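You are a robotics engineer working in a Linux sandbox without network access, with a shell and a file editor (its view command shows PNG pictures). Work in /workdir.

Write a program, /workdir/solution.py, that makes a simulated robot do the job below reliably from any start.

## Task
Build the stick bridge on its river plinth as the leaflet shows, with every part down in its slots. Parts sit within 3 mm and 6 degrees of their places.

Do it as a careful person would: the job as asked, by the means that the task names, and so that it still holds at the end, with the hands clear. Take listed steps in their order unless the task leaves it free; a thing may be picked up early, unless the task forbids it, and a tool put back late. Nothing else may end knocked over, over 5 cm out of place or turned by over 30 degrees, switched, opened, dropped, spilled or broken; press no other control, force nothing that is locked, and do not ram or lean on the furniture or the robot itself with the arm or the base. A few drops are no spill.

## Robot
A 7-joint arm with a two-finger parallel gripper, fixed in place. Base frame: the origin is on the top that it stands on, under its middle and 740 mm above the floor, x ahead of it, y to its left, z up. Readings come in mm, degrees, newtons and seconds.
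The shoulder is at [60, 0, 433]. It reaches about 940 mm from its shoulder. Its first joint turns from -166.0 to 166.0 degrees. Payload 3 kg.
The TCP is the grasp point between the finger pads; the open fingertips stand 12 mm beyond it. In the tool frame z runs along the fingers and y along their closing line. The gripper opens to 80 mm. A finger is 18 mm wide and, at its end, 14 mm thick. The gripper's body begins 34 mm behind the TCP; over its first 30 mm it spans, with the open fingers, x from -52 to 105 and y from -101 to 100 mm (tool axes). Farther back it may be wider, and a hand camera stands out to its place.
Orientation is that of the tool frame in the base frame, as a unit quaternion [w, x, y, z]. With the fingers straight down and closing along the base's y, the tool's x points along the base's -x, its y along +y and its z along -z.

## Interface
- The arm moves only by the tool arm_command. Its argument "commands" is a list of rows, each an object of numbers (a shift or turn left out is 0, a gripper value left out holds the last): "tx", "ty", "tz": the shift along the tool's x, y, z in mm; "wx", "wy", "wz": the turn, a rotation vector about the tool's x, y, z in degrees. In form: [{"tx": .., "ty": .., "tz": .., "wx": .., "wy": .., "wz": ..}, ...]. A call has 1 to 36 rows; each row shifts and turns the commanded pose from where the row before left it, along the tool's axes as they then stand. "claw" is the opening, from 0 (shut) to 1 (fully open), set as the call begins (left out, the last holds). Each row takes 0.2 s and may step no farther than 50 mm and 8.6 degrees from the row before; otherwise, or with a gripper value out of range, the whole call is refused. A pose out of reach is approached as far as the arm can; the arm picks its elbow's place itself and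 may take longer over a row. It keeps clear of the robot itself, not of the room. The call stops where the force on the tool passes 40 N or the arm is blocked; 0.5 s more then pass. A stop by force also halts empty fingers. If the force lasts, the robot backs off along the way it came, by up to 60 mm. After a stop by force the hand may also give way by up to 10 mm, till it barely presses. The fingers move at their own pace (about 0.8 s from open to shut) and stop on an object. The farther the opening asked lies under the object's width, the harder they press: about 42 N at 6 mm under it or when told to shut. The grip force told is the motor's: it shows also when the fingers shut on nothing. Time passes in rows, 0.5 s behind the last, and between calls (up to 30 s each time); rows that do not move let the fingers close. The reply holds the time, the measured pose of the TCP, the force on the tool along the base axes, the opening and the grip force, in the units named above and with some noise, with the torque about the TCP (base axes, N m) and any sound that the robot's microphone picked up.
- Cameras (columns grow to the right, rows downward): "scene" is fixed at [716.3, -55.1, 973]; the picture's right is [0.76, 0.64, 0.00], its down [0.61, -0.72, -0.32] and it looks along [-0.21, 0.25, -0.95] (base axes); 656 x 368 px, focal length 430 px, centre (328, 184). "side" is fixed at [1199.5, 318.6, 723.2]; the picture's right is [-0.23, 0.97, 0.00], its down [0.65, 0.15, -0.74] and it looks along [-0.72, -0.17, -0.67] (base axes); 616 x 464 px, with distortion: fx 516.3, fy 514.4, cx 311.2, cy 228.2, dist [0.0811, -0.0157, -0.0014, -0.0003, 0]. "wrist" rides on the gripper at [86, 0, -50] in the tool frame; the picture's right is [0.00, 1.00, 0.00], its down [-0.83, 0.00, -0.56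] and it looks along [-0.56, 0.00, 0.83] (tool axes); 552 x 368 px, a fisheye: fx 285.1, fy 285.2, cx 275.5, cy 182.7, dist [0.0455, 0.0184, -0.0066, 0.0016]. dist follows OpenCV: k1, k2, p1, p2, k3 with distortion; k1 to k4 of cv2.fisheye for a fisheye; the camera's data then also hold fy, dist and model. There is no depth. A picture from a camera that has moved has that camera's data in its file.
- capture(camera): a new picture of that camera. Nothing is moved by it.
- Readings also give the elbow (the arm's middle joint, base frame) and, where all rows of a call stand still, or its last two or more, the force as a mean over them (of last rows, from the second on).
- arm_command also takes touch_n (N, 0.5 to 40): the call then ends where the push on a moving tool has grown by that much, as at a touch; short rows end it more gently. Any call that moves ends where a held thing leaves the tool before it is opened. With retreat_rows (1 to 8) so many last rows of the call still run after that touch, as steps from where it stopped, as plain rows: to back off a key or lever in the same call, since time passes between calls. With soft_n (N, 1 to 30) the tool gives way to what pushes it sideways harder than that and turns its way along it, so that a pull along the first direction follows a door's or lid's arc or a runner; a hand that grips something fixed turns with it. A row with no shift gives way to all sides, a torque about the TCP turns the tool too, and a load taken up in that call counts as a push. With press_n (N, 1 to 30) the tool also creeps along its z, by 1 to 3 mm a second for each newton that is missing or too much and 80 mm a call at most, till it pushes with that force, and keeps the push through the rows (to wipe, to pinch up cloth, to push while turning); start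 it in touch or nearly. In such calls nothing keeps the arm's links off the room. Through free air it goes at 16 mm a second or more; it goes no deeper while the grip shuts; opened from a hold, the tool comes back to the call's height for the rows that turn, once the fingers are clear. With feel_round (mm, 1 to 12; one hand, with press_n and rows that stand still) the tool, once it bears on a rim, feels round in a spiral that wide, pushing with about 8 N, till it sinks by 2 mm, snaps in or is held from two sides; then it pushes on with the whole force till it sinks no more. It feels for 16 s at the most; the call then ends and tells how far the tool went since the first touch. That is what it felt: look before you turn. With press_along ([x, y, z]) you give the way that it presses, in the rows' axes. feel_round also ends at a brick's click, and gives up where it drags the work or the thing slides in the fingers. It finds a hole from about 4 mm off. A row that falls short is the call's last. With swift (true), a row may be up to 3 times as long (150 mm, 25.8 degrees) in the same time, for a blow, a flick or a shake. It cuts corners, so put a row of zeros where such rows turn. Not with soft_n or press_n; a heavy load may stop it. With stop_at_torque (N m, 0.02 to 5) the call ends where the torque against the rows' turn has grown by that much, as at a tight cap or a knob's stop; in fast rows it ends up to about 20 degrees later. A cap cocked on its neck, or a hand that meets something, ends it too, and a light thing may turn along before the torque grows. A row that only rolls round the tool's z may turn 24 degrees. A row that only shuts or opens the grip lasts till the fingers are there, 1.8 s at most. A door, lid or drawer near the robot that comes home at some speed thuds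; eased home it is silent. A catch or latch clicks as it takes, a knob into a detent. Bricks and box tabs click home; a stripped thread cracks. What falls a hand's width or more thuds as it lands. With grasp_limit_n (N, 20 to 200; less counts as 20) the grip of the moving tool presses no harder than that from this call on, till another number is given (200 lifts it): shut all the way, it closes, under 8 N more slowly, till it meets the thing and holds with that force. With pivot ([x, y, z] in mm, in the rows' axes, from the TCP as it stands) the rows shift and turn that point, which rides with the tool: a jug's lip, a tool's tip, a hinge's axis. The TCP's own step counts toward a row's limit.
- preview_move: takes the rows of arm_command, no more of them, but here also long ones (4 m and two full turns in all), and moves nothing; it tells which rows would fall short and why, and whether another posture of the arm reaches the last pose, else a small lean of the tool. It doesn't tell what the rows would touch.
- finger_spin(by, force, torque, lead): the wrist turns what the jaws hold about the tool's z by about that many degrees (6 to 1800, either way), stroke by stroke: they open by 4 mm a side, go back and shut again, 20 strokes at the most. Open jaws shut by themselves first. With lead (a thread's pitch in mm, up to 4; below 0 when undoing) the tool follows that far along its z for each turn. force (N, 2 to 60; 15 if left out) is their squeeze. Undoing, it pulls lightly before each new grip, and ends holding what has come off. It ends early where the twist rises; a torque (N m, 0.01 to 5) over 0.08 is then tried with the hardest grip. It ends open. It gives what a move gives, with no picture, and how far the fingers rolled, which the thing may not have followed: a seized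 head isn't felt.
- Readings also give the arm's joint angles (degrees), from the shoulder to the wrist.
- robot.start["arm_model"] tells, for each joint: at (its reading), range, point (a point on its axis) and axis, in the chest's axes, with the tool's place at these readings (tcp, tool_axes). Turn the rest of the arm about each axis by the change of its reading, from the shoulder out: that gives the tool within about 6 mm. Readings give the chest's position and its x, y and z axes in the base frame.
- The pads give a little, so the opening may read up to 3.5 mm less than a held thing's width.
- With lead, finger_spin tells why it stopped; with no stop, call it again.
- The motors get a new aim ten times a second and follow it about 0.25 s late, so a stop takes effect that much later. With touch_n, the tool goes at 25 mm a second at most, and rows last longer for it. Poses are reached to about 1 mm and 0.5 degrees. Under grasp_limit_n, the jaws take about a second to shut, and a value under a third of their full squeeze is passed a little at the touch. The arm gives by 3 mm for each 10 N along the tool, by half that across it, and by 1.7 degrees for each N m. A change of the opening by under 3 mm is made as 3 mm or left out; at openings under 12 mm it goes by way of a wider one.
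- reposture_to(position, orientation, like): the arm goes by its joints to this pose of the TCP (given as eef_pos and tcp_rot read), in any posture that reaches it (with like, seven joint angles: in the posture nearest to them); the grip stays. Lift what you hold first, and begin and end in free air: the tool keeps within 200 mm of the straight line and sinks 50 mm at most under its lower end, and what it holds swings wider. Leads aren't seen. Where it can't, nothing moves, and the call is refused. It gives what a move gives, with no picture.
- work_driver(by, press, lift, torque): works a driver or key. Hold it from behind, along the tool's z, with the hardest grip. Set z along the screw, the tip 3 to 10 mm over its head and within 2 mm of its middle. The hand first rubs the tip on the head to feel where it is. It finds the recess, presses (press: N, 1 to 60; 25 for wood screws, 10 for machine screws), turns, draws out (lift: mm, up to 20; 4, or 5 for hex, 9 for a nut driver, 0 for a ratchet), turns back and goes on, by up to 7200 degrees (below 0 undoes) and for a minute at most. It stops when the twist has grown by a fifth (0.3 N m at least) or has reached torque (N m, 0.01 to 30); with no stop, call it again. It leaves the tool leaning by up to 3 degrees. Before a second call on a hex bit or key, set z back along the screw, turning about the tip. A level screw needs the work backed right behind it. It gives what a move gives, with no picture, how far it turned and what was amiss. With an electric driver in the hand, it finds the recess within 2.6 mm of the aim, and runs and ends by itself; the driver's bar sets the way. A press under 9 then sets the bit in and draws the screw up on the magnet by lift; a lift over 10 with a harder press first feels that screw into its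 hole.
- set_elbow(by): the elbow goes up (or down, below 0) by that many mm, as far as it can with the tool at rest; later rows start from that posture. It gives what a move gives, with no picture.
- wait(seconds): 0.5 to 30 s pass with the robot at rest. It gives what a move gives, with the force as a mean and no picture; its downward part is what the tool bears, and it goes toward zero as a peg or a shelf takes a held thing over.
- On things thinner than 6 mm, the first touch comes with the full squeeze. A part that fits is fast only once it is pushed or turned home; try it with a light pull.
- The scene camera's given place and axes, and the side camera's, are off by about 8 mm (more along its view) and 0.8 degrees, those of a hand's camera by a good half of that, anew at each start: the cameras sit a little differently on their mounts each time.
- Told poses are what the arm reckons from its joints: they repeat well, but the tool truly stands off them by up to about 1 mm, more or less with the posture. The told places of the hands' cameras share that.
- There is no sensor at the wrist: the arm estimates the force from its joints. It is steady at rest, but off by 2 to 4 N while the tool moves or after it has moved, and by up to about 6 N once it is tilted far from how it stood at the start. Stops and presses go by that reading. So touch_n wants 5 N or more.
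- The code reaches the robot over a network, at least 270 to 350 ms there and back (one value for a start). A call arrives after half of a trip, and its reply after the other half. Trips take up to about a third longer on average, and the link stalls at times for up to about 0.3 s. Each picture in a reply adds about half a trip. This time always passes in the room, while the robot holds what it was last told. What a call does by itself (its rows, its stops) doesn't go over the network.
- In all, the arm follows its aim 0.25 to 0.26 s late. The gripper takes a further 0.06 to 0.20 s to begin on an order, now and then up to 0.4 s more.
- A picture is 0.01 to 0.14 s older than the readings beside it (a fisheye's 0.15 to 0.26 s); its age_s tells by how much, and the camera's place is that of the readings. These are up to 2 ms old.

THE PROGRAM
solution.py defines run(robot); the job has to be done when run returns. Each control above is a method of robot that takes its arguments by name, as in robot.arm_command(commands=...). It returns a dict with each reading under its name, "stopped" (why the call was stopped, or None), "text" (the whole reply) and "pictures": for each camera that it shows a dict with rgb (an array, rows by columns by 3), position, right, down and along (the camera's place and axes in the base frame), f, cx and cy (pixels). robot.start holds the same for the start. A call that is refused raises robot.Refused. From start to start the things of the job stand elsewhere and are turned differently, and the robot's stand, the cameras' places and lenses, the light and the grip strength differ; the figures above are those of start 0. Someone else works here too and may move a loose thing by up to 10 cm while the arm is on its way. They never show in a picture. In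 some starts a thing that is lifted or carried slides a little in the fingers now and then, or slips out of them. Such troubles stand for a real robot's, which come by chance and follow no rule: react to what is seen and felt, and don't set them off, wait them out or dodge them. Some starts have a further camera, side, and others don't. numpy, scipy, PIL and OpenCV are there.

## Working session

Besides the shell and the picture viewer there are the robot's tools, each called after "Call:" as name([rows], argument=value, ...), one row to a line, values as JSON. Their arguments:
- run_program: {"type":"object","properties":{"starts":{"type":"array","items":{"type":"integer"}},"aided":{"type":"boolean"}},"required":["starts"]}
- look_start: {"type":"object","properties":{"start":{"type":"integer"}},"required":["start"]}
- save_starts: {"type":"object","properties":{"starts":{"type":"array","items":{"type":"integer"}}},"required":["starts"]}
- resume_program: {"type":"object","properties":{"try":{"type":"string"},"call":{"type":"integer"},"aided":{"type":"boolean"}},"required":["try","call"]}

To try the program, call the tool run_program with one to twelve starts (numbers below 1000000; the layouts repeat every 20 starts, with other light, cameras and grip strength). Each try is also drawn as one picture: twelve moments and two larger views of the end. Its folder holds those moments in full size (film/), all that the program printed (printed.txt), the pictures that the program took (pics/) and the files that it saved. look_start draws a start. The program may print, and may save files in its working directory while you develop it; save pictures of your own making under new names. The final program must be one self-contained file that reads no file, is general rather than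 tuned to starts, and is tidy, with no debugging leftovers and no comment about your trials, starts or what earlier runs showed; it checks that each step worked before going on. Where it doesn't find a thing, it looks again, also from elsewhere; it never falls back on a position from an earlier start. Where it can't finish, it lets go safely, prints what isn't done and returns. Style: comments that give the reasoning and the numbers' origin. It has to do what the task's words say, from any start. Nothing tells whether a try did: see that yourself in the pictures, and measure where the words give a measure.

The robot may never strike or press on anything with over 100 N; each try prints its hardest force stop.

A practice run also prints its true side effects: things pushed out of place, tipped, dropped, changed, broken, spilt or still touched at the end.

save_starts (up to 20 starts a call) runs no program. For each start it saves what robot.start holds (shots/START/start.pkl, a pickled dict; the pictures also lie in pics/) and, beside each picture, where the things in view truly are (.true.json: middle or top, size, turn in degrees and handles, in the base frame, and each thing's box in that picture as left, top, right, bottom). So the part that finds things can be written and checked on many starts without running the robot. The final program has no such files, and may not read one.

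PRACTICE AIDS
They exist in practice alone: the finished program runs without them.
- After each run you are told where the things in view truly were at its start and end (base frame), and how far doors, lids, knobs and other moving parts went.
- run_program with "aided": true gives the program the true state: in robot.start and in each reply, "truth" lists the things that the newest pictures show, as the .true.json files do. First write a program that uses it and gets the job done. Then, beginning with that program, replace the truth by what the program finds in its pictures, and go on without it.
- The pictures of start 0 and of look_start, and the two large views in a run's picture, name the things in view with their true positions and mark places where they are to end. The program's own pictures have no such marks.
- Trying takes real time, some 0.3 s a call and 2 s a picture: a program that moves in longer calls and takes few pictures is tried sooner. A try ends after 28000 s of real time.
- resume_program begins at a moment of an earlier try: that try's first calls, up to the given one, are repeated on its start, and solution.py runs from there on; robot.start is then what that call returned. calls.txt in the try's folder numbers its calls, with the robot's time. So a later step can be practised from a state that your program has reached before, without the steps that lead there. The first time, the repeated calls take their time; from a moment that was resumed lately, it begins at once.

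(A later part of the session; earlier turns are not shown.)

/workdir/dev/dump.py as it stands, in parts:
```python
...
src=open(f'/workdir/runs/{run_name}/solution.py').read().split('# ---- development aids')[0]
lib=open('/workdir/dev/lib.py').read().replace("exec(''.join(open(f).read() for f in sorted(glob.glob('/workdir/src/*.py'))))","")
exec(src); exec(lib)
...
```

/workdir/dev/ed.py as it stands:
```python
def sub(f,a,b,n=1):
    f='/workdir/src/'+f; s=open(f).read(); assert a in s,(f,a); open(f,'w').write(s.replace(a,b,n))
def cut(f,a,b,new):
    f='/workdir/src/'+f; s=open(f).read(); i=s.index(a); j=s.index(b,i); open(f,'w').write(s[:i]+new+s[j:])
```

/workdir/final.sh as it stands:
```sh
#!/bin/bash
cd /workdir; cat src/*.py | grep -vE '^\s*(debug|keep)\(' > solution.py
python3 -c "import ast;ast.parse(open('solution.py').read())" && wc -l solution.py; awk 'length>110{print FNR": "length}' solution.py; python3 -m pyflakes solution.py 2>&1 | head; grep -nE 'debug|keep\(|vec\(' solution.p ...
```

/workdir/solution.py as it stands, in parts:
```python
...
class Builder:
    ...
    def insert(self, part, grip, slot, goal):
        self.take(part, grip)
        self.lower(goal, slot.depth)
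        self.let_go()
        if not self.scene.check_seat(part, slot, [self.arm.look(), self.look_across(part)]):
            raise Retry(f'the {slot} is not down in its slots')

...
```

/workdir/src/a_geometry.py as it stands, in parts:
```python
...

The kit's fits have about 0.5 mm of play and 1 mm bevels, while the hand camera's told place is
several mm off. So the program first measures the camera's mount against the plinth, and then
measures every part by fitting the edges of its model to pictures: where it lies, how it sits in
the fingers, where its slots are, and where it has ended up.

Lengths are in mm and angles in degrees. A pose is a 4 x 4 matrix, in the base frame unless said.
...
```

Call:
run_program(starts=[455,452,449,475,441,446,444,456,451,447,458,495])

```text
start 455: the program ran to its end; ended at 566 s after 310 calls; force stops 0; side effects: none; picture: runs/041_start455/film.png
truly, at the start (base frame, mm): bridge pier middle [650.0, 291.0, 39.0], turned -90.0 degrees; bridge pier middle [530.0, 291.0, 39.0], turned -90.0 degrees; bridge pier middle [410.0, 291.0, 39.0], turned -90.0 degrees; road deck middle [312.0, 278.0, 31.0], turned -90.0 degrees; road deck middle [312.0, 134.0, 31.0], turned -90.0 degrees; side truss middle [745.0, 201.0, 57.0], turned -90.0 degrees; side truss middle [810.0, 201.0, 57.0], turned -90.0 degrees; cross tie middle [238.0, 271.0, 26.0], turned 180.0 degrees; cross tie middle [238.0, 141.0, 26.0], turned -180.0 degrees; cross tie middle [188.0, 206.0, 26.0], turned 180.0 degrees; river plinth middle [530.0, 161.0, 25.0], turned -180.0 degrees; red craft board middle [530.0, 206.0, 18.0], turned -180.0 degrees; stick bridge leaflet middle [576.0, -114.0, 133.0], turned 168.0 degrees
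truly, at the end (base frame, mm): bridge pier middle [645.0, 161.0, 43.0], turned 0.0 degrees; bridge pier middle [530.0, 161.0, 43.0], turned 0.0 degrees; bridge pier middle [416.0, 162.0, 43.0], turned 0.0 degrees; road deck middle [474.0, 162.0, 57.0], turned -180.0 degrees; road deck middle [588.0, 162.0, 57.0], turned 180.0 degrees; side truss middle [530.0, 129.0, 83.0], turned 180.0 degrees; side truss middle [531.0, 195.0, 83.0], turned -180.0 degrees; cross tie middle [530.0, 162.0, 114.0], turned 180.0 degrees; cross tie middle [587.0, 162.0, 114.0], turned 180.0 degrees; cross tie middle [474.0, 162.0, 114.0], turned 179.0 degrees; river plinth middle [530.0, 161.0, 25.0], turned 180.0 degrees; red craft board middle [530.0, 206.0, 18.0], turned -180.0 degrees; stick bridge leaflet middle [576.0, -114.0, 133.0], turned 168.0 degrees
Once more: moved: pier at (410, 291, 19)
The bridge is built: all parts are down in their slots.
calls 310 pictures 71 previews 29 t [566.0] cpu 56

start 452: the program ran to its end; ended at 513 s after 269 calls; force stops 0; side effects: none; picture: runs/041_start452/film.png
truly, at the start (base frame, mm): bridge pier middle [441.0, 300.0, 39.0], turned 180.0 degrees; bridge pier middle [441.0, 420.0, 39.0], turned 180.0 degrees; bridge pier middle [441.0, 540.0, 39.0], turned 180.0 degrees; road deck middle [428.0, 638.0, 31.0], turned 180.0 degrees; road deck middle [284.0, 638.0, 31.0], turned 180.0 degrees; side truss middle [351.0, 205.0, 57.0], turned 180.0 degrees; side truss middle [351.0, 140.0, 57.0], turned 180.0 degrees; cross tie middle [421.0, 712.0, 26.0], turned 90.0 degrees; cross tie middle [291.0, 712.0, 26.0], turned 90.0 degrees; cross tie middle [356.0, 762.0, 26.0], turned 90.0 degrees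; stick bridge leaflet middle [15.0, 483.0, 133.0], turned 102.0 degrees; river plinth middle [311.0, 420.0, 25.0], turned 90.0 degrees; red craft board middle [356.0, 420.0, 18.0], turned 90.0 degrees
truly, at the end (base frame, mm): bridge pier middle [312.0, 307.0, 43.0], turned -90.0 degrees; bridge pier middle [311.0, 421.0, 43.0], turned -90.0 degrees; bridge pier middle [311.0, 535.0, 43.0], turned -90.0 degrees; road deck middle [311.0, 477.0, 57.0], turned 90.0 degrees; road deck middle [312.0, 364.0, 57.0], turned 90.0 degrees; side truss middle [278.0, 421.0, 83.0], turned -90.0 degrees; side truss middle [344.0, 421.0, 83.0], turned -90.0 degrees; cross tie middle [311.0, 365.0, 114.0], turned 91.0 degrees; cross tie middle [311.0, 421.0, 114.0], turned 91.0 degrees; cross tie middle [311.0, 479.0, 114.0], turned 90.0 degrees; river plinth middle [311.0, 420.0, 25.0], turned 90.0 degrees; red craft board middle [356.0, 420.0, 18.0], turned 90.0 degrees; stick bridge leaflet middle [15.0, 483.0, 133.0], turned 102.0 degrees
The bridge is built: all parts are down in their slots.
calls 269 pictures 61 previews 16 t [512.7] cpu 43

start 449: the program ran to its end; ended at 497 s after 267 calls; force stops 0; side effects: none; picture: runs/041_start449/film.png
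truly, at the start (base frame, mm): bridge pier middle [391.0, 300.0, 39.0], turned 180.0 degrees; bridge pier middle [391.0, 420.0, 39.0], turned 180.0 degrees; bridge pier middle [391.0, 540.0, 39.0], turned 180.0 degrees; road deck middle [378.0, 638.0, 31.0], turned 180.0 degrees; road deck middle [234.0, 638.0, 31.0], turned 180.0 degrees; side truss middle [301.0, 205.0, 57.0], turned 180.0 degrees; side truss middle [301.0, 140.0, 57.0], turned 180.0 degrees; cross tie middle [371.0, 712.0, 26.0], turned 90.0 degrees; cross tie middle [241.0, 712.0, 26.0], turned 90.0 degrees; cross tie middle [306.0, 762.0, 26.0], turned 90.0 degrees; river plinth middle [261.0, 420.0, 25.0], turned 90.0 degrees; red craft board middle [306.0, 420.0, 18.0], turned 90.0 degrees; stick bridge leaflet middle [-5.0, 470.0, 133.0], turned 83.0 degrees
truly, at the end (base frame, mm): bridge pier middle [261.0, 305.0, 43.0], turned -90.0 degrees; bridge pier middle [261.0, 419.0, 43.0], turned -90.0 degrees; bridge pier middle [261.0, 534.0, 43.0], turned -90.0 degrees; road deck middle [262.0, 477.0, 57.0], turned 90.0 degrees; road deck middle [261.0, 362.0, 57.0], turned 90.0 degrees; side truss middle [229.0, 419.0, 83.0], turned -90.0 degrees; side truss middle [294.0, 419.0, 83.0], turned -90.0 degrees; cross tie middle [261.0, 362.0, 114.0], turned 90.0 degrees; cross tie middle [262.0, 420.0, 114.0], turned 90.0 degrees; cross tie middle [261.0, 476.0, 114.0], turned 90.0 degrees; river plinth middle [262.0, 420.0, 25.0], turned 90.0 degrees; red craft board middle [306.0, 420.0, 18.0], turned 90.0 degrees; stick bridge leaflet middle [-5.0, 470.0, 133.0], turned 83.0 degrees
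The bridge is built: all parts are down in their slots.
calls 267 pictures 62 previews 16 t [497.1] cpu 42

start 475: the program ran to its end; ended at 573 s after 308 calls; force stops 0; side effects: none; picture: runs/041_start475/film.png
truly, at the start (base frame, mm): bridge pier middle [650.0, 291.0, 39.0], turned -90.0 degrees; bridge pier middle [530.0, 291.0, 39.0], turned -90.0 degrees; bridge pier middle [410.0, 291.0, 39.0], turned -90.0 degrees; road deck middle [312.0, 278.0, 31.0], turned -90.0 degrees; road deck middle [312.0, 134.0, 31.0], turned -90.0 degrees; side truss middle [745.0, 201.0, 57.0], turned -90.0 degrees; side truss middle [810.0, 201.0, 57.0], turned -90.0 degrees; cross tie middle [238.0, 271.0, 26.0], turned 180.0 degrees; cross tie middle [238.0, 141.0, 26.0], turned -180.0 degrees; cross tie middle [188.0, 206.0, 26.0], turned 180.0 degrees; stick bridge leaflet middle [576.0, -114.0, 133.0], turned 168.0 degrees; river plinth middle [530.0, 161.0, 25.0], turned -180.0 degrees; red craft board middle [530.0, 206.0, 18.0], turned -180.0 degrees
truly, at the end (base frame, mm): bridge pier middle [644.0, 161.0, 43.0], turned 0.0 degrees; bridge pier middle [531.0, 161.0, 43.0], turned 0.0 degrees; bridge pier middle [417.0, 161.0, 43.0], turned 0.0 degrees; road deck middle [474.0, 161.0, 57.0], turned 180.0 degrees; road deck middle [588.0, 160.0, 57.0], turned -180.0 degrees; side truss middle [531.0, 128.0, 83.0], turned 180.0 degrees; side truss middle [531.0, 194.0, 83.0], turned 180.0 degrees; cross tie middle [531.0, 160.0, 114.0], turned 180.0 degrees; cross tie middle [588.0, 161.0, 114.0], turned 180.0 degrees; cross tie middle [474.0, 161.0, 114.0], turned 180.0 degrees; river plinth middle [530.0, 161.0, 25.0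], turned -180.0 degrees; red craft board middle [530.0, 206.0, 18.0], turned -180.0 degrees; stick bridge leaflet middle [576.0, -114.0, 133.0], turned 168.0 degrees
Once more: moved: pier at (530, 291, 19)
The bridge is built: all parts are down in their slots.
calls 308 pictures 70 previews 27 t [573.1] cpu 54

start 441: the program ran to its end; ended at 529 s after 288 calls; force stops 0; side effects: none; picture: runs/041_start441/film.png
truly, at the start (base frame, mm): bridge pier middle [466.0, 453.0, 39.0], turned -45.0 degrees; bridge pier middle [381.0, 368.0, 39.0], turned -45.0 degrees; bridge pier middle [296.0, 283.0, 39.0], turned -45.0 degrees; road deck middle [236.0, 205.0, 31.0], turned -45.0 degrees; road deck middle [338.0, 103.0, 31.0], turned -45.0 degrees; side truss middle [597.0, 457.0, 57.0], turned -45.0 degrees; side truss middle [643.0, 503.0, 57.0], turned -45.0 degrees; cross tie middle [189.0, 148.0, 26.0], turned -135.0 degrees; cross tie middle [281.0, 56.0, 26.0], turned -135.0 degrees; cross tie middle [199.0, 66.0, 26.0], turned -135.0 degrees; stick bridge leaflet middle [761.0, 169.0, 133.0], turned -132.0 degrees
truly, at the end (base frame, mm): bridge pier middle [554.0, 358.0, 43.0], turned 45.0 degrees; bridge pier middle [474.0, 277.0, 43.0], turned 45.0 degrees; bridge pier middle [393.0, 195.0, 43.0], turned 45.0 degrees; road deck middle [433.0, 236.0, 57.0], turned 45.0 degrees; road deck middle [514.0, 317.0, 57.0], turned -135.0 degrees; side truss middle [497.0, 253.0, 83.0], turned -135.0 degrees; side truss middle [450.0, 300.0, 83.0], turned -135.0 degrees; cross tie middle [514.0, 317.0, 114.0], turned -136.0 degrees; cross tie middle [474.0, 277.0, 114.0], turned -136.0 degrees; cross tie middle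 [433.0, 236.0, 114.0], turned -136.0 degrees; river plinth middle [473.0, 276.0, 25.0], turned -135.0 degrees; red craft board middle [441.0, 308.0, 18.0], turned -135.0 degrees; stick bridge leaflet middle [761.0, 169.0, 133.0], turned -132.0 degrees
The bridge is built: all parts are down in their slots.
calls 288 pictures 62 previews 16 t [528.5] cpu 44

start 446: the program ran to its end; ended at 523 s after 274 calls; force stops 0; side effects: none; picture: runs/041_start446/film.png
truly, at the start (base frame, mm): bridge pier middle [400.0, -241.0, 39.0], turned 90.0 degrees; bridge pier middle [520.0, -241.0, 39.0], turned 90.0 degrees; bridge pier middle [640.0, -241.0, 39.0], turned 90.0 degrees; road deck middle [738.0, -228.0, 31.0], turned 90.0 degrees; road deck middle [738.0, -84.0, 31.0], turned 90.0 degrees; side truss middle [305.0, -151.0, 57.0], turned 90.0 degrees; side truss middle [240.0, -151.0, 57.0], turned 90.0 degrees; cross tie middle [812.0, -221.0, 26.0], turned 0.0 degrees; cross tie middle [812.0, -91.0, 26.0], turned 0.0 degrees; cross tie middle [862.0, -156.0, 26.0], turned 0.0 degrees
truly, at the end (base frame, mm): bridge pier middle [406.0, -112.0, 43.0], turned -180.0 degrees; bridge pier middle [520.0, -112.0, 43.0], turned -180.0 degrees; bridge pier middle [635.0, -111.0, 43.0], turned -180.0 degrees; road deck middle [577.0, -112.0, 57.0], turned 0.0 degrees; road deck middle [463.0, -112.0, 57.0], turned 0.0 degrees; side truss middle [520.0, -79.0, 83.0], turned 0.0 degrees; side truss middle [520.0, -145.0, 83.0], turned -180.0 degrees; cross tie middle [463.0, -112.0, 114.0], turned 0.0 degrees; cross tie middle [520.0, -112.0, 114.0], turned 1.0 degrees; cross tie middle [577.0, -111.0, 114.0], turned 0.0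 degrees; river plinth middle [520.0, -111.0, 25.0], turned 0.0 degrees; red craft board middle [520.0, -156.0, 18.0], turned 0.0 degrees; stick bridge leaflet middle [562.0, 194.0, 133.0], turned 7.0 degrees
The bridge is built: all parts are down in their slots.
calls 274 pictures 62 previews 16 t [522.7] cpu 55

start 444: the program ran to its end; ended at 656 s after 326 calls; force stops 0; side effects: none; picture: runs/041_start444/film.png
truly, at the start (base frame, mm): bridge pier middle [489.0, 77.0, 39.0], turned 135.0 degrees; bridge pier middle [573.0, 162.0, 39.0], turned 135.0 degrees; bridge pier middle [658.0, 247.0, 39.0], turned 135.0 degrees; road deck middle [718.0, 325.0, 31.0], turned 135.0 degrees; road deck middle [617.0, 427.0, 31.0], turned 135.0 degrees; side truss middle [358.0, 74.0, 57.0], turned 135.0 degrees; side truss middle [312.0, 28.0, 57.0], turned 135.0 degrees; cross tie middle [766.0, 383.0, 26.0], turned 45.0 degrees; cross tie middle [674.0, 475.0, 26.0], turned 45.0 degrees; cross tie middle [755.0, 464.0, 26.0], turned 45.0 degrees; river plinth middle [481.0, 254.0, 25.0], turned 45.0 degrees; red craft board middle [513.0, 222.0, 18.0], turned 45.0 degrees; stick bridge leaflet middle [295.0, 403.0, 133.0], turned 40.0 degrees
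truly, at the end (base frame, mm): bridge pier middle [563.0, 335.0, 43.0], turned -135.0 degrees; bridge pier middle [402.0, 173.0, 43.0], turned -135.0 degrees; bridge pier middle [482.0, 254.0, 43.0], turned -135.0 degrees; road deck middle [523.0, 294.0, 57.0], turned 45.0 degrees; road deck middle [442.0, 213.0, 57.0], turned 45.0 degrees; side truss middle [459.0, 277.0, 83.0], turned 45.0 degrees; side truss middle [506.0, 231.0, 83.0], turned -135.0 degrees; cross tie middle [443.0, 213.0, 114.0], turned 45.0 degrees; cross tie middle [483.0, 254.0, 114.0], turned 45.0 degrees; cross tie middle [523.0, 294.0, 114.0], turned 45.0 degrees; river plinth middle [482.0, 254.0, 25.0], turned 45.0 degrees; red craft board middle [513.0, 222.0, 18.0], turned 45.0 degrees; stick bridge leaflet middle [295.0, 403.0, 133.0], turned 40.0 degrees
Once more: the pier at (434, 132, 100) slipped out of the fingers
[104] RELAY [-34.     9.12  46.4  100.84 100.84 -41.77] [ -65.93 -121.58    3.27   18.14   10.41   59.38]
The bridge is built: all parts are down in their slots.
calls 326 pictures 72 previews 27 t [655.7] cpu 71

start 456: the program ran to its end; ended at 577 s after 301 calls; force stops 0; side effects: none; picture: runs/041_start456/film.png
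truly, at the start (base frame, mm): bridge pier middle [391.0, 300.0, 39.0], turned 180.0 degrees; bridge pier middle [391.0, 420.0, 39.0], turned 180.0 degrees; bridge pier middle [391.0, 540.0, 39.0], turned 180.0 degrees; road deck middle [378.0, 638.0, 31.0], turned 180.0 degrees; road deck middle [234.0, 638.0, 31.0], turned 180.0 degrees; side truss middle [301.0, 205.0, 57.0], turned 180.0 degrees; side truss middle [301.0, 140.0, 57.0], turned 180.0 degrees; cross tie middle [371.0, 712.0, 26.0], turned 90.0 degrees; cross tie middle [241.0, 712.0, 26.0], turned 90.0 degrees; cross tie middle [306.0, 762.0, 26.0], turned 90.0 degrees; stick bridge leaflet middle [12.0, 445.0, 133.0], turned 86.0 degrees; river plinth middle [261.0, 420.0, 25.0], turned 90.0 degrees; red craft board middle [306.0, 420.0, 18.0], turned 90.0 degrees
truly, at the end (base frame, mm): bridge pier middle [262.0, 306.0, 43.0], turned -90.0 degrees; bridge pier middle [262.0, 420.0, 43.0], turned -90.0 degrees; bridge pier middle [262.0, 535.0, 43.0], turned -90.0 degrees; road deck middle [262.0, 477.0, 57.0], turned 90.0 degrees; road deck middle [262.0, 363.0, 57.0], turned 90.0 degrees; side truss middle [229.0, 421.0, 83.0], turned -90.0 degrees; side truss middle [295.0, 421.0, 83.0], turned -90.0 degrees; cross tie middle [263.0, 363.0, 114.0], turned 90.0 degrees; cross tie middle [262.0, 421.0, 114.0], turned 90.0 degrees; cross tie middle [262.0, 478.0, 114.0], turned 90.0 degrees; river plinth middle [262.0, 420.0, 25.0], turned 90.0 degrees; red craft board middle [306.0, 420.0, 18.0], turned 90.0 degrees; stick bridge leaflet middle [12.0, 445.0, 133.0], turned 86.0 degrees
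Once more: moved: tie at (372, 711, 18)
The bridge is built: all parts are down in their slots.
calls 301 pictures 70 previews 25 t [577.2] cpu 69

start 451: the program ran to its end; ended at 520 s after 264 calls; force stops 0; side effects: none; picture: runs/041_start451/film.png
truly, at the start (base frame, mm): bridge pier middle [441.0, 300.0, 39.0], turned 180.0 degrees; bridge pier middle [441.0, 420.0, 39.0], turned 180.0 degrees; bridge pier middle [441.0, 540.0, 39.0], turned 180.0 degrees; road deck middle [428.0, 638.0, 31.0], turned 180.0 degrees; road deck middle [284.0, 638.0, 31.0], turned 180.0 degrees; side truss middle [351.0, 205.0, 57.0], turned 180.0 degrees; side truss middle [351.0, 140.0, 57.0], turned 180.0 degrees; cross tie middle [421.0, 712.0, 26.0], turned 90.0 degrees; cross tie middle [291.0, 712.0, 26.0], turned 90.0 degrees; cross tie middle [356.0, 762.0, 26.0], turned 90.0 degrees; river plinth middle [311.0, 420.0, 25.0], turned 90.0 degrees; red craft board middle [356.0, 420.0, 18.0], turned 90.0 degrees
truly, at the end (base frame, mm): bridge pier middle [311.0, 307.0, 43.0], turned -90.0 degrees; bridge pier middle [311.0, 421.0, 43.0], turned -90.0 degrees; bridge pier middle [311.0, 535.0, 43.0], turned -90.0 degrees; road deck middle [312.0, 478.0, 57.0], turned 90.0 degrees; road deck middle [311.0, 364.0, 57.0], turned 90.0 degrees; side truss middle [278.0, 421.0, 83.0], turned -90.0 degrees; side truss middle [344.0, 421.0, 83.0], turned -90.0 degrees; cross tie middle [311.0, 364.0, 114.0], turned 90.0 degrees; cross tie middle [312.0, 421.0, 114.0], turned 90.0 degrees; cross tie middle [311.0, 479.0, 114.0], turned 90.0 degrees; river plinth middle [311.0, 421.0, 25.0], turned 90.0 degrees; red craft board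 middle [356.0, 420.0, 18.0], turned 90.0 degrees; stick bridge leaflet middle [33.0, 508.0, 133.0], turned 91.0 degrees
The bridge is built: all parts are down in their slots.
calls 264 pictures 61 previews 16 t [520.2] cpu 49

start 447: the program ran to its end; ended at 513 s after 265 calls; force stops 0; side effects: none; picture: runs/041_start447/film.png
truly, at the start (base frame, mm): bridge pier middle [466.0, 453.0, 39.0], turned -45.0 degrees; bridge pier middle [381.0, 368.0, 39.0], turned -45.0 degrees; bridge pier middle [296.0, 283.0, 39.0], turned -45.0 degrees; road deck middle [236.0, 205.0, 31.0], turned -45.0 degrees; road deck middle [338.0, 103.0, 31.0], turned -45.0 degrees; side truss middle [597.0, 457.0, 57.0], turned -45.0 degrees; side truss middle [643.0, 503.0, 57.0], turned -45.0 degrees; cross tie middle [189.0, 148.0, 26.0], turned -135.0 degrees; cross tie middle [281.0, 56.0, 26.0], turned -135.0 degrees; cross tie middle [199.0, 66.0, 26.0], turned -135.0 degrees; red craft board middle [441.0, 308.0, 18.0], turned -135.0 degrees; river plinth middle [473.0, 276.0, 25.0], turned -135.0 degrees
truly, at the end (base frame, mm): bridge pier middle [554.0, 357.0, 43.0], turned 45.0 degrees; bridge pier middle [473.0, 276.0, 43.0], turned 45.0 degrees; bridge pier middle [393.0, 196.0, 43.0], turned 45.0 degrees; road deck middle [433.0, 236.0, 57.0], turned 45.0 degrees; road deck middle [514.0, 318.0, 57.0], turned -135.0 degrees; side truss middle [497.0, 253.0, 83.0], turned -135.0 degrees; side truss middle [450.0, 300.0, 83.0], turned -135.0 degrees; cross tie middle [514.0, 317.0, 114.0], turned -135.0 degrees; cross tie middle [473.0, 276.0, 114.0], turned -134.0 degrees; cross tie middle [433.0, 237.0, 114.0], turned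 -135.0 degrees; river plinth middle [473.0, 276.0, 25.0], turned -135.0 degrees; red craft board middle [441.0, 308.0, 18.0], turned -135.0 degrees; stick bridge leaflet middle [734.0, 180.0, 133.0], turned -139.0 degrees
The bridge is built: all parts are down in their slots.
calls 265 pictures 61 previews 16 t [513.0] cpu 50

start 458: the program ran to its end; ended at 579 s after 303 calls; force stops 0; side effects: none; picture: runs/041_start458/film.png
truly, at the start (base frame, mm): bridge pier middle [400.0, -241.0, 39.0], turned 90.0 degrees; bridge pier middle [520.0, -241.0, 39.0], turned 90.0 degrees; bridge pier middle [640.0, -241.0, 39.0], turned 90.0 degrees; road deck middle [738.0, -228.0, 31.0], turned 90.0 degrees; road deck middle [738.0, -84.0, 31.0], turned 90.0 degrees; side truss middle [305.0, -151.0, 57.0], turned 90.0 degrees; side truss middle [240.0, -151.0, 57.0], turned 90.0 degrees; cross tie middle [812.0, -221.0, 26.0], turned 0.0 degrees; cross tie middle [812.0, -91.0, 26.0], turned 0.0 degrees; cross tie middle [862.0, -156.0, 26.0], turned 0.0 degrees; stick bridge leaflet middle [506.0, 165.0, 133.0], turned 15.0 degrees; river plinth middle [520.0, -111.0, 25.0], turned 0.0 degrees; red craft board middle [520.0, -156.0, 18.0], turned 0.0 degrees
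truly, at the end (base frame, mm): bridge pier middle [405.0, -111.0, 43.0], turned 180.0 degrees; bridge pier middle [519.0, -112.0, 43.0], turned -180.0 degrees; bridge pier middle [633.0, -113.0, 43.0], turned 180.0 degrees; road deck middle [576.0, -112.0, 57.0], turned 0.0 degrees; road deck middle [462.0, -111.0, 57.0], turned 0.0 degrees; side truss middle [519.0, -79.0, 83.0], turned 0.0 degrees; side truss middle [519.0, -145.0, 83.0], turned 180.0 degrees; cross tie middle [519.0, -112.0, 114.0], turned 0.0 degrees; cross tie middle [462.0, -112.0, 114.0], turned 0.0 degrees; cross tie middle [577.0, -112.0, 114.0], turned 0.0 degrees; river plinth middle [519.0, -112.0, 25.0], turned 0.0 degrees; red craft board middle [518.0, -156.0, 18.0], turned 0.0 degrees; stick bridge leaflet middle [506.0, 165.0, 133.0], turned 15.0 degrees
Once more: moved: tie at (813, -90, 19)
The bridge is built: all parts are down in their slots.
calls 303 pictures 70 previews 25 t [578.9] cpu 69

start 495: the program ran to its end; ended at 530 s after 279 calls; force stops 0; side effects: none; picture: runs/041_start495/film.png
truly, at the start (base frame, mm): bridge pier middle [650.0, 291.0, 39.0], turned -90.0 degrees; bridge pier middle [530.0, 291.0, 39.0], turned -90.0 degrees; bridge pier middle [410.0, 291.0, 39.0], turned -90.0 degrees; road deck middle [312.0, 278.0, 31.0], turned -90.0 degrees; road deck middle [312.0, 134.0, 31.0], turned -90.0 degrees; side truss middle [745.0, 201.0, 57.0], turned -90.0 degrees; side truss middle [810.0, 201.0, 57.0], turned -90.0 degrees; cross tie middle [238.0, 271.0, 26.0], turned 180.0 degrees; cross tie middle [238.0, 141.0, 26.0], turned -180.0 degrees; cross tie middle [188.0, 206.0, 26.0], turned 180.0 degrees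; stick bridge leaflet middle [576.0, -114.0, 133.0], turned 168.0 degrees; river plinth middle [530.0, 161.0, 25.0], turned -180.0 degrees
truly, at the end (base frame, mm): bridge pier middle [644.0, 161.0, 43.0], turned 0.0 degrees; bridge pier middle [530.0, 161.0, 43.0], turned 0.0 degrees; bridge pier middle [416.0, 160.0, 43.0], turned 0.0 degrees; road deck middle [473.0, 160.0, 57.0], turned -180.0 degrees; road deck middle [587.0, 161.0, 57.0], turned -180.0 degrees; side truss middle [530.0, 128.0, 83.0], turned -180.0 degrees; side truss middle [530.0, 194.0, 83.0], turned -180.0 degrees; cross tie middle [529.0, 160.0, 114.0], turned 180.0 degrees; cross tie middle [587.0, 161.0, 114.0], turned 179.0 degrees; cross tie middle [473.0, 160.0, 114.0], turned -180.0 degrees; river plinth middle [530.0, 161.0, 25.0], turned -180.0 degrees; red craft board middle [530.0, 206.0, 18.0], turned -180.0 degrees; stick bridge leaflet middle [576.0, -114.0, 133.0], turned 168.0 degrees
The bridge is built: all parts are down in their slots.
calls 279 pictures 61 previews 20 t [529.6] cpu 45
```

```bash
cd /workdir; grep -h calibrated runs/041_*/debug.txt | sed 's/.*\] //' | tr '\n' ';'; echo; grep -h registered runs/041_*/debug.txt | awk '{print $NF}' | sort -n | head -12 | tr '\n' ' '; echo; grep -h SLIDE runs/041_*/debug.txt | cut -c1-80 | head -30; cat src/c_search.py
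```

```text
0.88 (473, 276, 19) -135.04 7;0.86 (482, 255, 19) 45.22 7;0.89 (520, -112, 19) -0.07 7;0.86 (474, 276, 19) -134.94 7;0.90 (261, 420, 19) 89.86 7;0.92 (312, 420, 19) 89.84 7;0.92 (312, 420, 19) 90.11 7;0.90 (530, 161, 19) 179.96 7;0.87 (260, 419, 19) 89.98 7;0.87 (520, -111, 19) 0.13 7;0.91 (530, 161, 19) -179.96 7;0.90 (530, 161, 20) 179.94 7;
0.45 0.46 0.47 0.48 0.49 0.49 0.49 0.50 0.50 0.50 0.50 0.51 
[55] SLIDE pier [ 0.48 -0.27  0.61 -0.6  -2.49  0.23] 0.81
[218] SLIDE tie [ 2.36  0.09  0.7  -0.15  0.5   0.18] 0.98
[241] SLIDE tie [-1.11  0.04 -2.07 -0.01  3.29  0.15] 0.97
[239] SLIDE tie [-2.03 -0.07  1.11 -0.02 -1.18  0.01] 0.98
[101] SLIDE deck [-0.23  0.07  3.83  0.21  0.21 -0.13] 0.83
[259] SLIDE tie [ 0.51 -0.06 -2.95  0.07 -5.    0.07] 0.90
[176] SLIDE truss [-0.49  0.02  0.3  -0.46 -0.08  0.2 ] 0.48
[278] SLIDE tie [ 0.48  0.02 -2.11 -0.37  0.34  0.48] 0.98
[257] SLIDE tie [ 2.26  0.01  0.61 -0.12 -0.11  0.2 ] 0.92
[226] SLIDE tie [ 3.14 -0.09  1.53 -0.11  0.4  -0.11] 0.97


# ----------------------------------------------------------------------------------------- search

class Plan:
    """A level grid over the table, on which pictures are laid out as if seen from straight above."""

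    def __init__(self, frame, half_x, half_y, cell):
        self.frame, self.cell = frame, cell
        self.x, self.y = np.meshgrid(np.arange(-half_x, half_x + 1, cell),
                                     np.arange(-half_y, half_y + 1, cell))

    def points(self, z):
        flat = np.stack([self.x, self.y, np.zeros(self.x.shape)], -1)
        return moved(self.frame, flat) * (1, 1, 0) + (0, 0, z)

    def layer(self, views, colour, z, known=()):
        """Where at height z all pictures that have a say show a colour: the things that high."""
        points = self.points(z)
        least = np.full(self.x.shape, 2, np.float32)
        for view in views:
            pixels = view.pixels(points)
            shown = sample(view.uncovered(known), pixels) > 0
            least[shown] = np.minimum(least, sample(view.colours[colour], pixels))[shown]
        return np.where(least > 1, 0, least)

    def stencil(self, outlines, yaw, grow=0):
        """Convex outlines, turned by yaw about the stencil's middle and grown by so many mm."""
        half = int((max(np.linalg.norm(o[:, :2], axis=1).max() for o in outlines) + 15) / self.cell)
        fine = np.zeros((8 * half + 4,) * 2, np.uint8)       # four times as fine, for soft borders
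        for outline in outlines:
            corners = moved(pose(turn=(0, 0, yaw)), outline)[:, :2] * 4 / self.cell + 4 * half + 1.5
            cv2.fillConvexPoly(fine, cv2.convexHull(corners.round().astype(np.int32)), 1)
        inside = cv2.distanceTransform(1 - fine, cv2.DIST_L2, 3) <= 4 * grow / self.cell
        return cv2.resize(inside.astype(np.float32), (2 * half + 1,) * 2, interpolation=cv2.INTER_AREA)

    def matches(self, layer, outlines, count, turns=180):
        """The level poses where the layer fills the outlines best and a rim round them least."""
        radius = max(np.linalg.norm(o[:, :2], axis=1).max() for o in outlines)
        yaws = np.arange(0, turns, min(8, np.degrees(2.5 * self.cell / radius)))
        best, best_yaw = np.full(layer.shape, -1.0), np.zeros(layer.shape)
        for yaw in yaws:
            inside = self.stencil(outlines, yaw)
            rim = self.stencil(outlines, yaw, 13) - self.stencil(outlines, yaw, 4)
            score = cv2.filter2D(layer, -1, inside / inside.sum() - 1.5 * rim / rim.sum(),
                                 borderType=cv2.BORDER_REPLICATE)
            best_yaw[score > best] = yaw
            best = np.maximum(best, score)
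        found = []
        for _ in range(count):
            peak = np.unravel_index(best.argmax(), best.shape)
            T = pose((self.x[peak], self.y[peak], 0), (0, 0, best_yaw[peak]))
            found.append((best[peak], raised(self.frame, -self.frame[2, 3]) @ T))
            off = np.abs(moved(inv(T), np.dstack([self.x, self.y, 0 * self.x])))
            best[(off[..., 0] < 0.7 * radius) & (off[..., 1] < 15)] = -1      # the same thing again
        return found


def locate(shape, T, views, others, reach, turn, spread):
    """Finds a shape that lies within reach mm and turn degrees of T: its pose and share of edges."""
    step, at = max(reach / 5, 1), pose(moved(T, shape.middle))
    turned = [at @ pose(turn=(0, 0, a)) @ inv(at) @ T
              for a in either_way(turn, np.degrees(step / shape.radius))]
    shifts = [pose((x, y, 0)) for x, y in itertools.product(either_way(reach, step), repeat=2)]
    poses = (np.array(shifts)[:, None] @ turned).reshape(-1, 4, 4)
    return best_fit(shape, poses, step, views, others, spread)


def pin_down(shape, T, views, others, spread):
    """As locate, for a stencil's match: that of a long part may be far off along its length."""
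    T, _ = locate(shape, T, views, others, 5, 5, spread)
    slid = [T @ pose((x, 0, 0)) for x in either_way(0.4 * shape.radius, 1)]
    return best_fit(shape, slid, 1, views, others, spread)


def jittered(shape, poses, step):
    """Poses of a shape, shifted and turned at random so that its corners move by about step mm."""
    size = shape.high - shape.middle
    levers = np.hypot(np.roll(size, 1), np.roll(size, 2))
    jitter = np.tile(np.eye(4), (len(poses), 1, 1))
    jitter[:, :3, :3] = Rotation.from_rotvec(RANDOM.normal(0, step / levers, (len(poses), 3))).as_matrix()
    jitter[:, :3, 3] = RANDOM.normal(0, step, (len(poses), 3))
    return poses @ pose(shape.middle) @ jitter @ pose(-shape.middle)


def overturns(shape):
    """No turn, and a half turn about a shape's length."""
    return [pose(shape.middle, (a, 0, 0)) @ pose(-shape.middle) for a in (0, 180)]


class Space:
    """A block of cells over the table, for finding a part that may lie in any way.

    A cell is 1 where all pictures show the part's colour, and -1 where one picture rules it out or
    where there is no room. Pixels that a known part of that colour covers have no say. Nor has the
    colour where it shows beside the board, for the floor and the leaflet may look like wood.
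    """

    CELL = 2.5

    def __init__(self, middle, half, views, colour, alike, unlike, firm, board):
        self.low = np.array([*(middle[:2] - half), 0])
        counts = (np.array([2 * half, 2 * half, 150]) / self.CELL).astype(int)
        self.cells = (self.low + self.CELL * np.moveaxis(np.indices(counts), 0, -1)).astype(np.float32)
        self.views, self.firm, self.solid = views, firm, [*alike, *unlike, *firm]
        says = []
        for view in views:
            say = (2 * view.colours[colour] - 1) * view.uncovered(alike)
            say = np.where(view.uncovered(unlike), say, say.clip(0))
            say, rays = sample(say, view.pixels(self.cells)), self.cells - view.camera[:3, 3]
            behind = self.cells - rays * self.cells[..., 2:] / rays[..., 2:].clip(None, -1)
            says.append(np.where(over_board(moved(inv(board), behind), 25), say, say.clip(None, 0)))
        against = np.min(says, 0).clip(-1, 0)
        self.value = against + (1 + against) * np.mean(np.clip(says, 0, 1), 0)
        for shape, T in self.solid:
            corners = moved(T, shape.corners)
            near = np.all((self.cells > corners.min(0)) & (self.cells < corners.max(0)), -1)
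            inside = shape.distance(moved(inv(T), self.cells[near])) < -1
            self.value[near] = np.where(inside, -1, self.value[near])

    def score(self, shape, poses):
        """High where a shape is filled and has nothing around it."""
        def values(points):
            at = points @ poses[:, :3, :3].transpose(0, 2, 1) + poses[:, None, :3, 3]
            at = np.moveaxis((at - self.low) / self.CELL, -1, 0)
            return map_coordinates(self.value, at, order=1, cval=-1)

        return values(shape.inner).mean(1) - values(shape.around).clip(0).mean(1)

    def breed(self, shape, rest):
        """A pose that scores well, bred from random ones that begin with the turn rest."""
        chance = self.value.clip(0.001).ravel().astype(float) ** 3
        cells = self.cells.reshape(-1, 3)[RANDOM.choice(chance.size, 4000, p=chance / chance.sum())]
        poses = np.array([pose(cell, (0, 0, RANDOM.uniform(0, 360))) @ rest
                          @ pose(-RANDOM.choice(shape.inner)) for cell in cells])
        # A truss nearly covers itself when it is moved by some bays or half bays, or turned over.
        leaps = np.array([pose((x, 0, 0)) @ turn
                          for x in either_way(shape.radius, 2) for turn in overturns(shape)])
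        for step in np.geomspace(5, 0.4, 16):
            best = poses[np.argsort(-self.score(shape, poses))[:len(poses) // 15]]
            poses = np.vstack([best, jittered(shape, np.resize(best, (1200, 4, 4)), step), best[0] @ leaps])
        return poses[0]

    def rests(self, shape, T):
        """Whether a shape neither cuts into what is firm nor floats, by more than a rough fit's error."""
        def gap(things):
            over_table = moved(T, shape.corners)[:, 2].min()
            return min(over_table, *(clearance(shape, T, *thing) for thing in things))

        return gap(self.firm) > -4 and gap(self.solid) < 5

    def polish(self, shape, T):
        near = jittered(shape, np.array([T] * 3000), 2)
        slid = [T @ pose((x, 0, 0)) for x in either_way(0.15 * shape.radius, 1)]
        T, share = best_fit(shape, [*slid, *near], 1.5, self.views, self.solid, (3, 3, 3, 4, 4, 4))
        return T, share * self.rests(shape, T)

    def find(self, shape):
        """The pose in which a shape shows best, and its share of edges.

        The colours bring it near. Which side is down they can hardly tell, but the edges can.
        """
        found = []
        for turn in ((0, 0, 0), (90, 0, 0), (-90, 0, 0), (180, 0, 0), (0, 90, 0)):
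            found.append(self.polish(shape, self.breed(shape, pose(turn=turn))))
            debug('   hunt', turn, vec(found[-1][0]), found[-1][1])
        T, _ = max(found, key=lambda fitted: fitted[1])
        found += [self.polish(shape, T @ turn) for turn in overturns(shape)]
        return max(found, key=lambda fitted: fitted[1])
```

```bash
cd /workdir; python3 - <<'E'
import sys; sys.path.insert(0,'/workdir/dev')
from ed import *
sub('a_geometry.py',"The kit's fits have about 0.5 mm of play and 1 mm bevels, while the hand camera's told place is\nseveral mm off.","The kit's fits have about 0.5 mm of play and bevels of 1 to 3 mm, while the hand camera's told place\nis several mm off.")
sub('a_geometry.py',""" So the program first measures the camera's mount against the plinth, and then
measures every part by fitting the edges of its model to pictures: where it lies, how it sits in
the fingers, where its slots are, and where it has ended up.""",""" So the program first measures the camera's mount against the plinth, and then
measures every part by fitting the edges of its model to pictures: where it lies, how it sits in
the fingers, where its slots are, and where it has ended up. A part that has been moved or has
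slipped is sought anew, and stood up again if it has fallen over.""")
E
./final.sh 2>&1 | head -1; head -12 solution.py; grep -n -iE "trial|start [0-9]|earlier run|debug|traceback|pickle|open\(" solution.py; cp -r src bak/src_041; cp solution.py bak/final_042.py
```

```text
1675 solution.py
"""Builds the stick bridge in the leaflet's order: piers, decks, trusses, ties.

The kit's fits have about 0.5 mm of play and bevels of 1 to 3 mm, while the hand camera's told place
is several mm off. So the program first measures the camera's mount against the plinth, and then
measures every part by fitting the edges of its model to pictures: where it lies, how it sits in
the fingers, where its slots are, and where it has ended up. A part that has been moved or has
slipped is sought anew, and stood up again if it has fallen over.

Lengths are in mm and angles in degrees. A pose is a 4 x 4 matrix, in the base frame unless said.
"""
import collections
import contextlib
```

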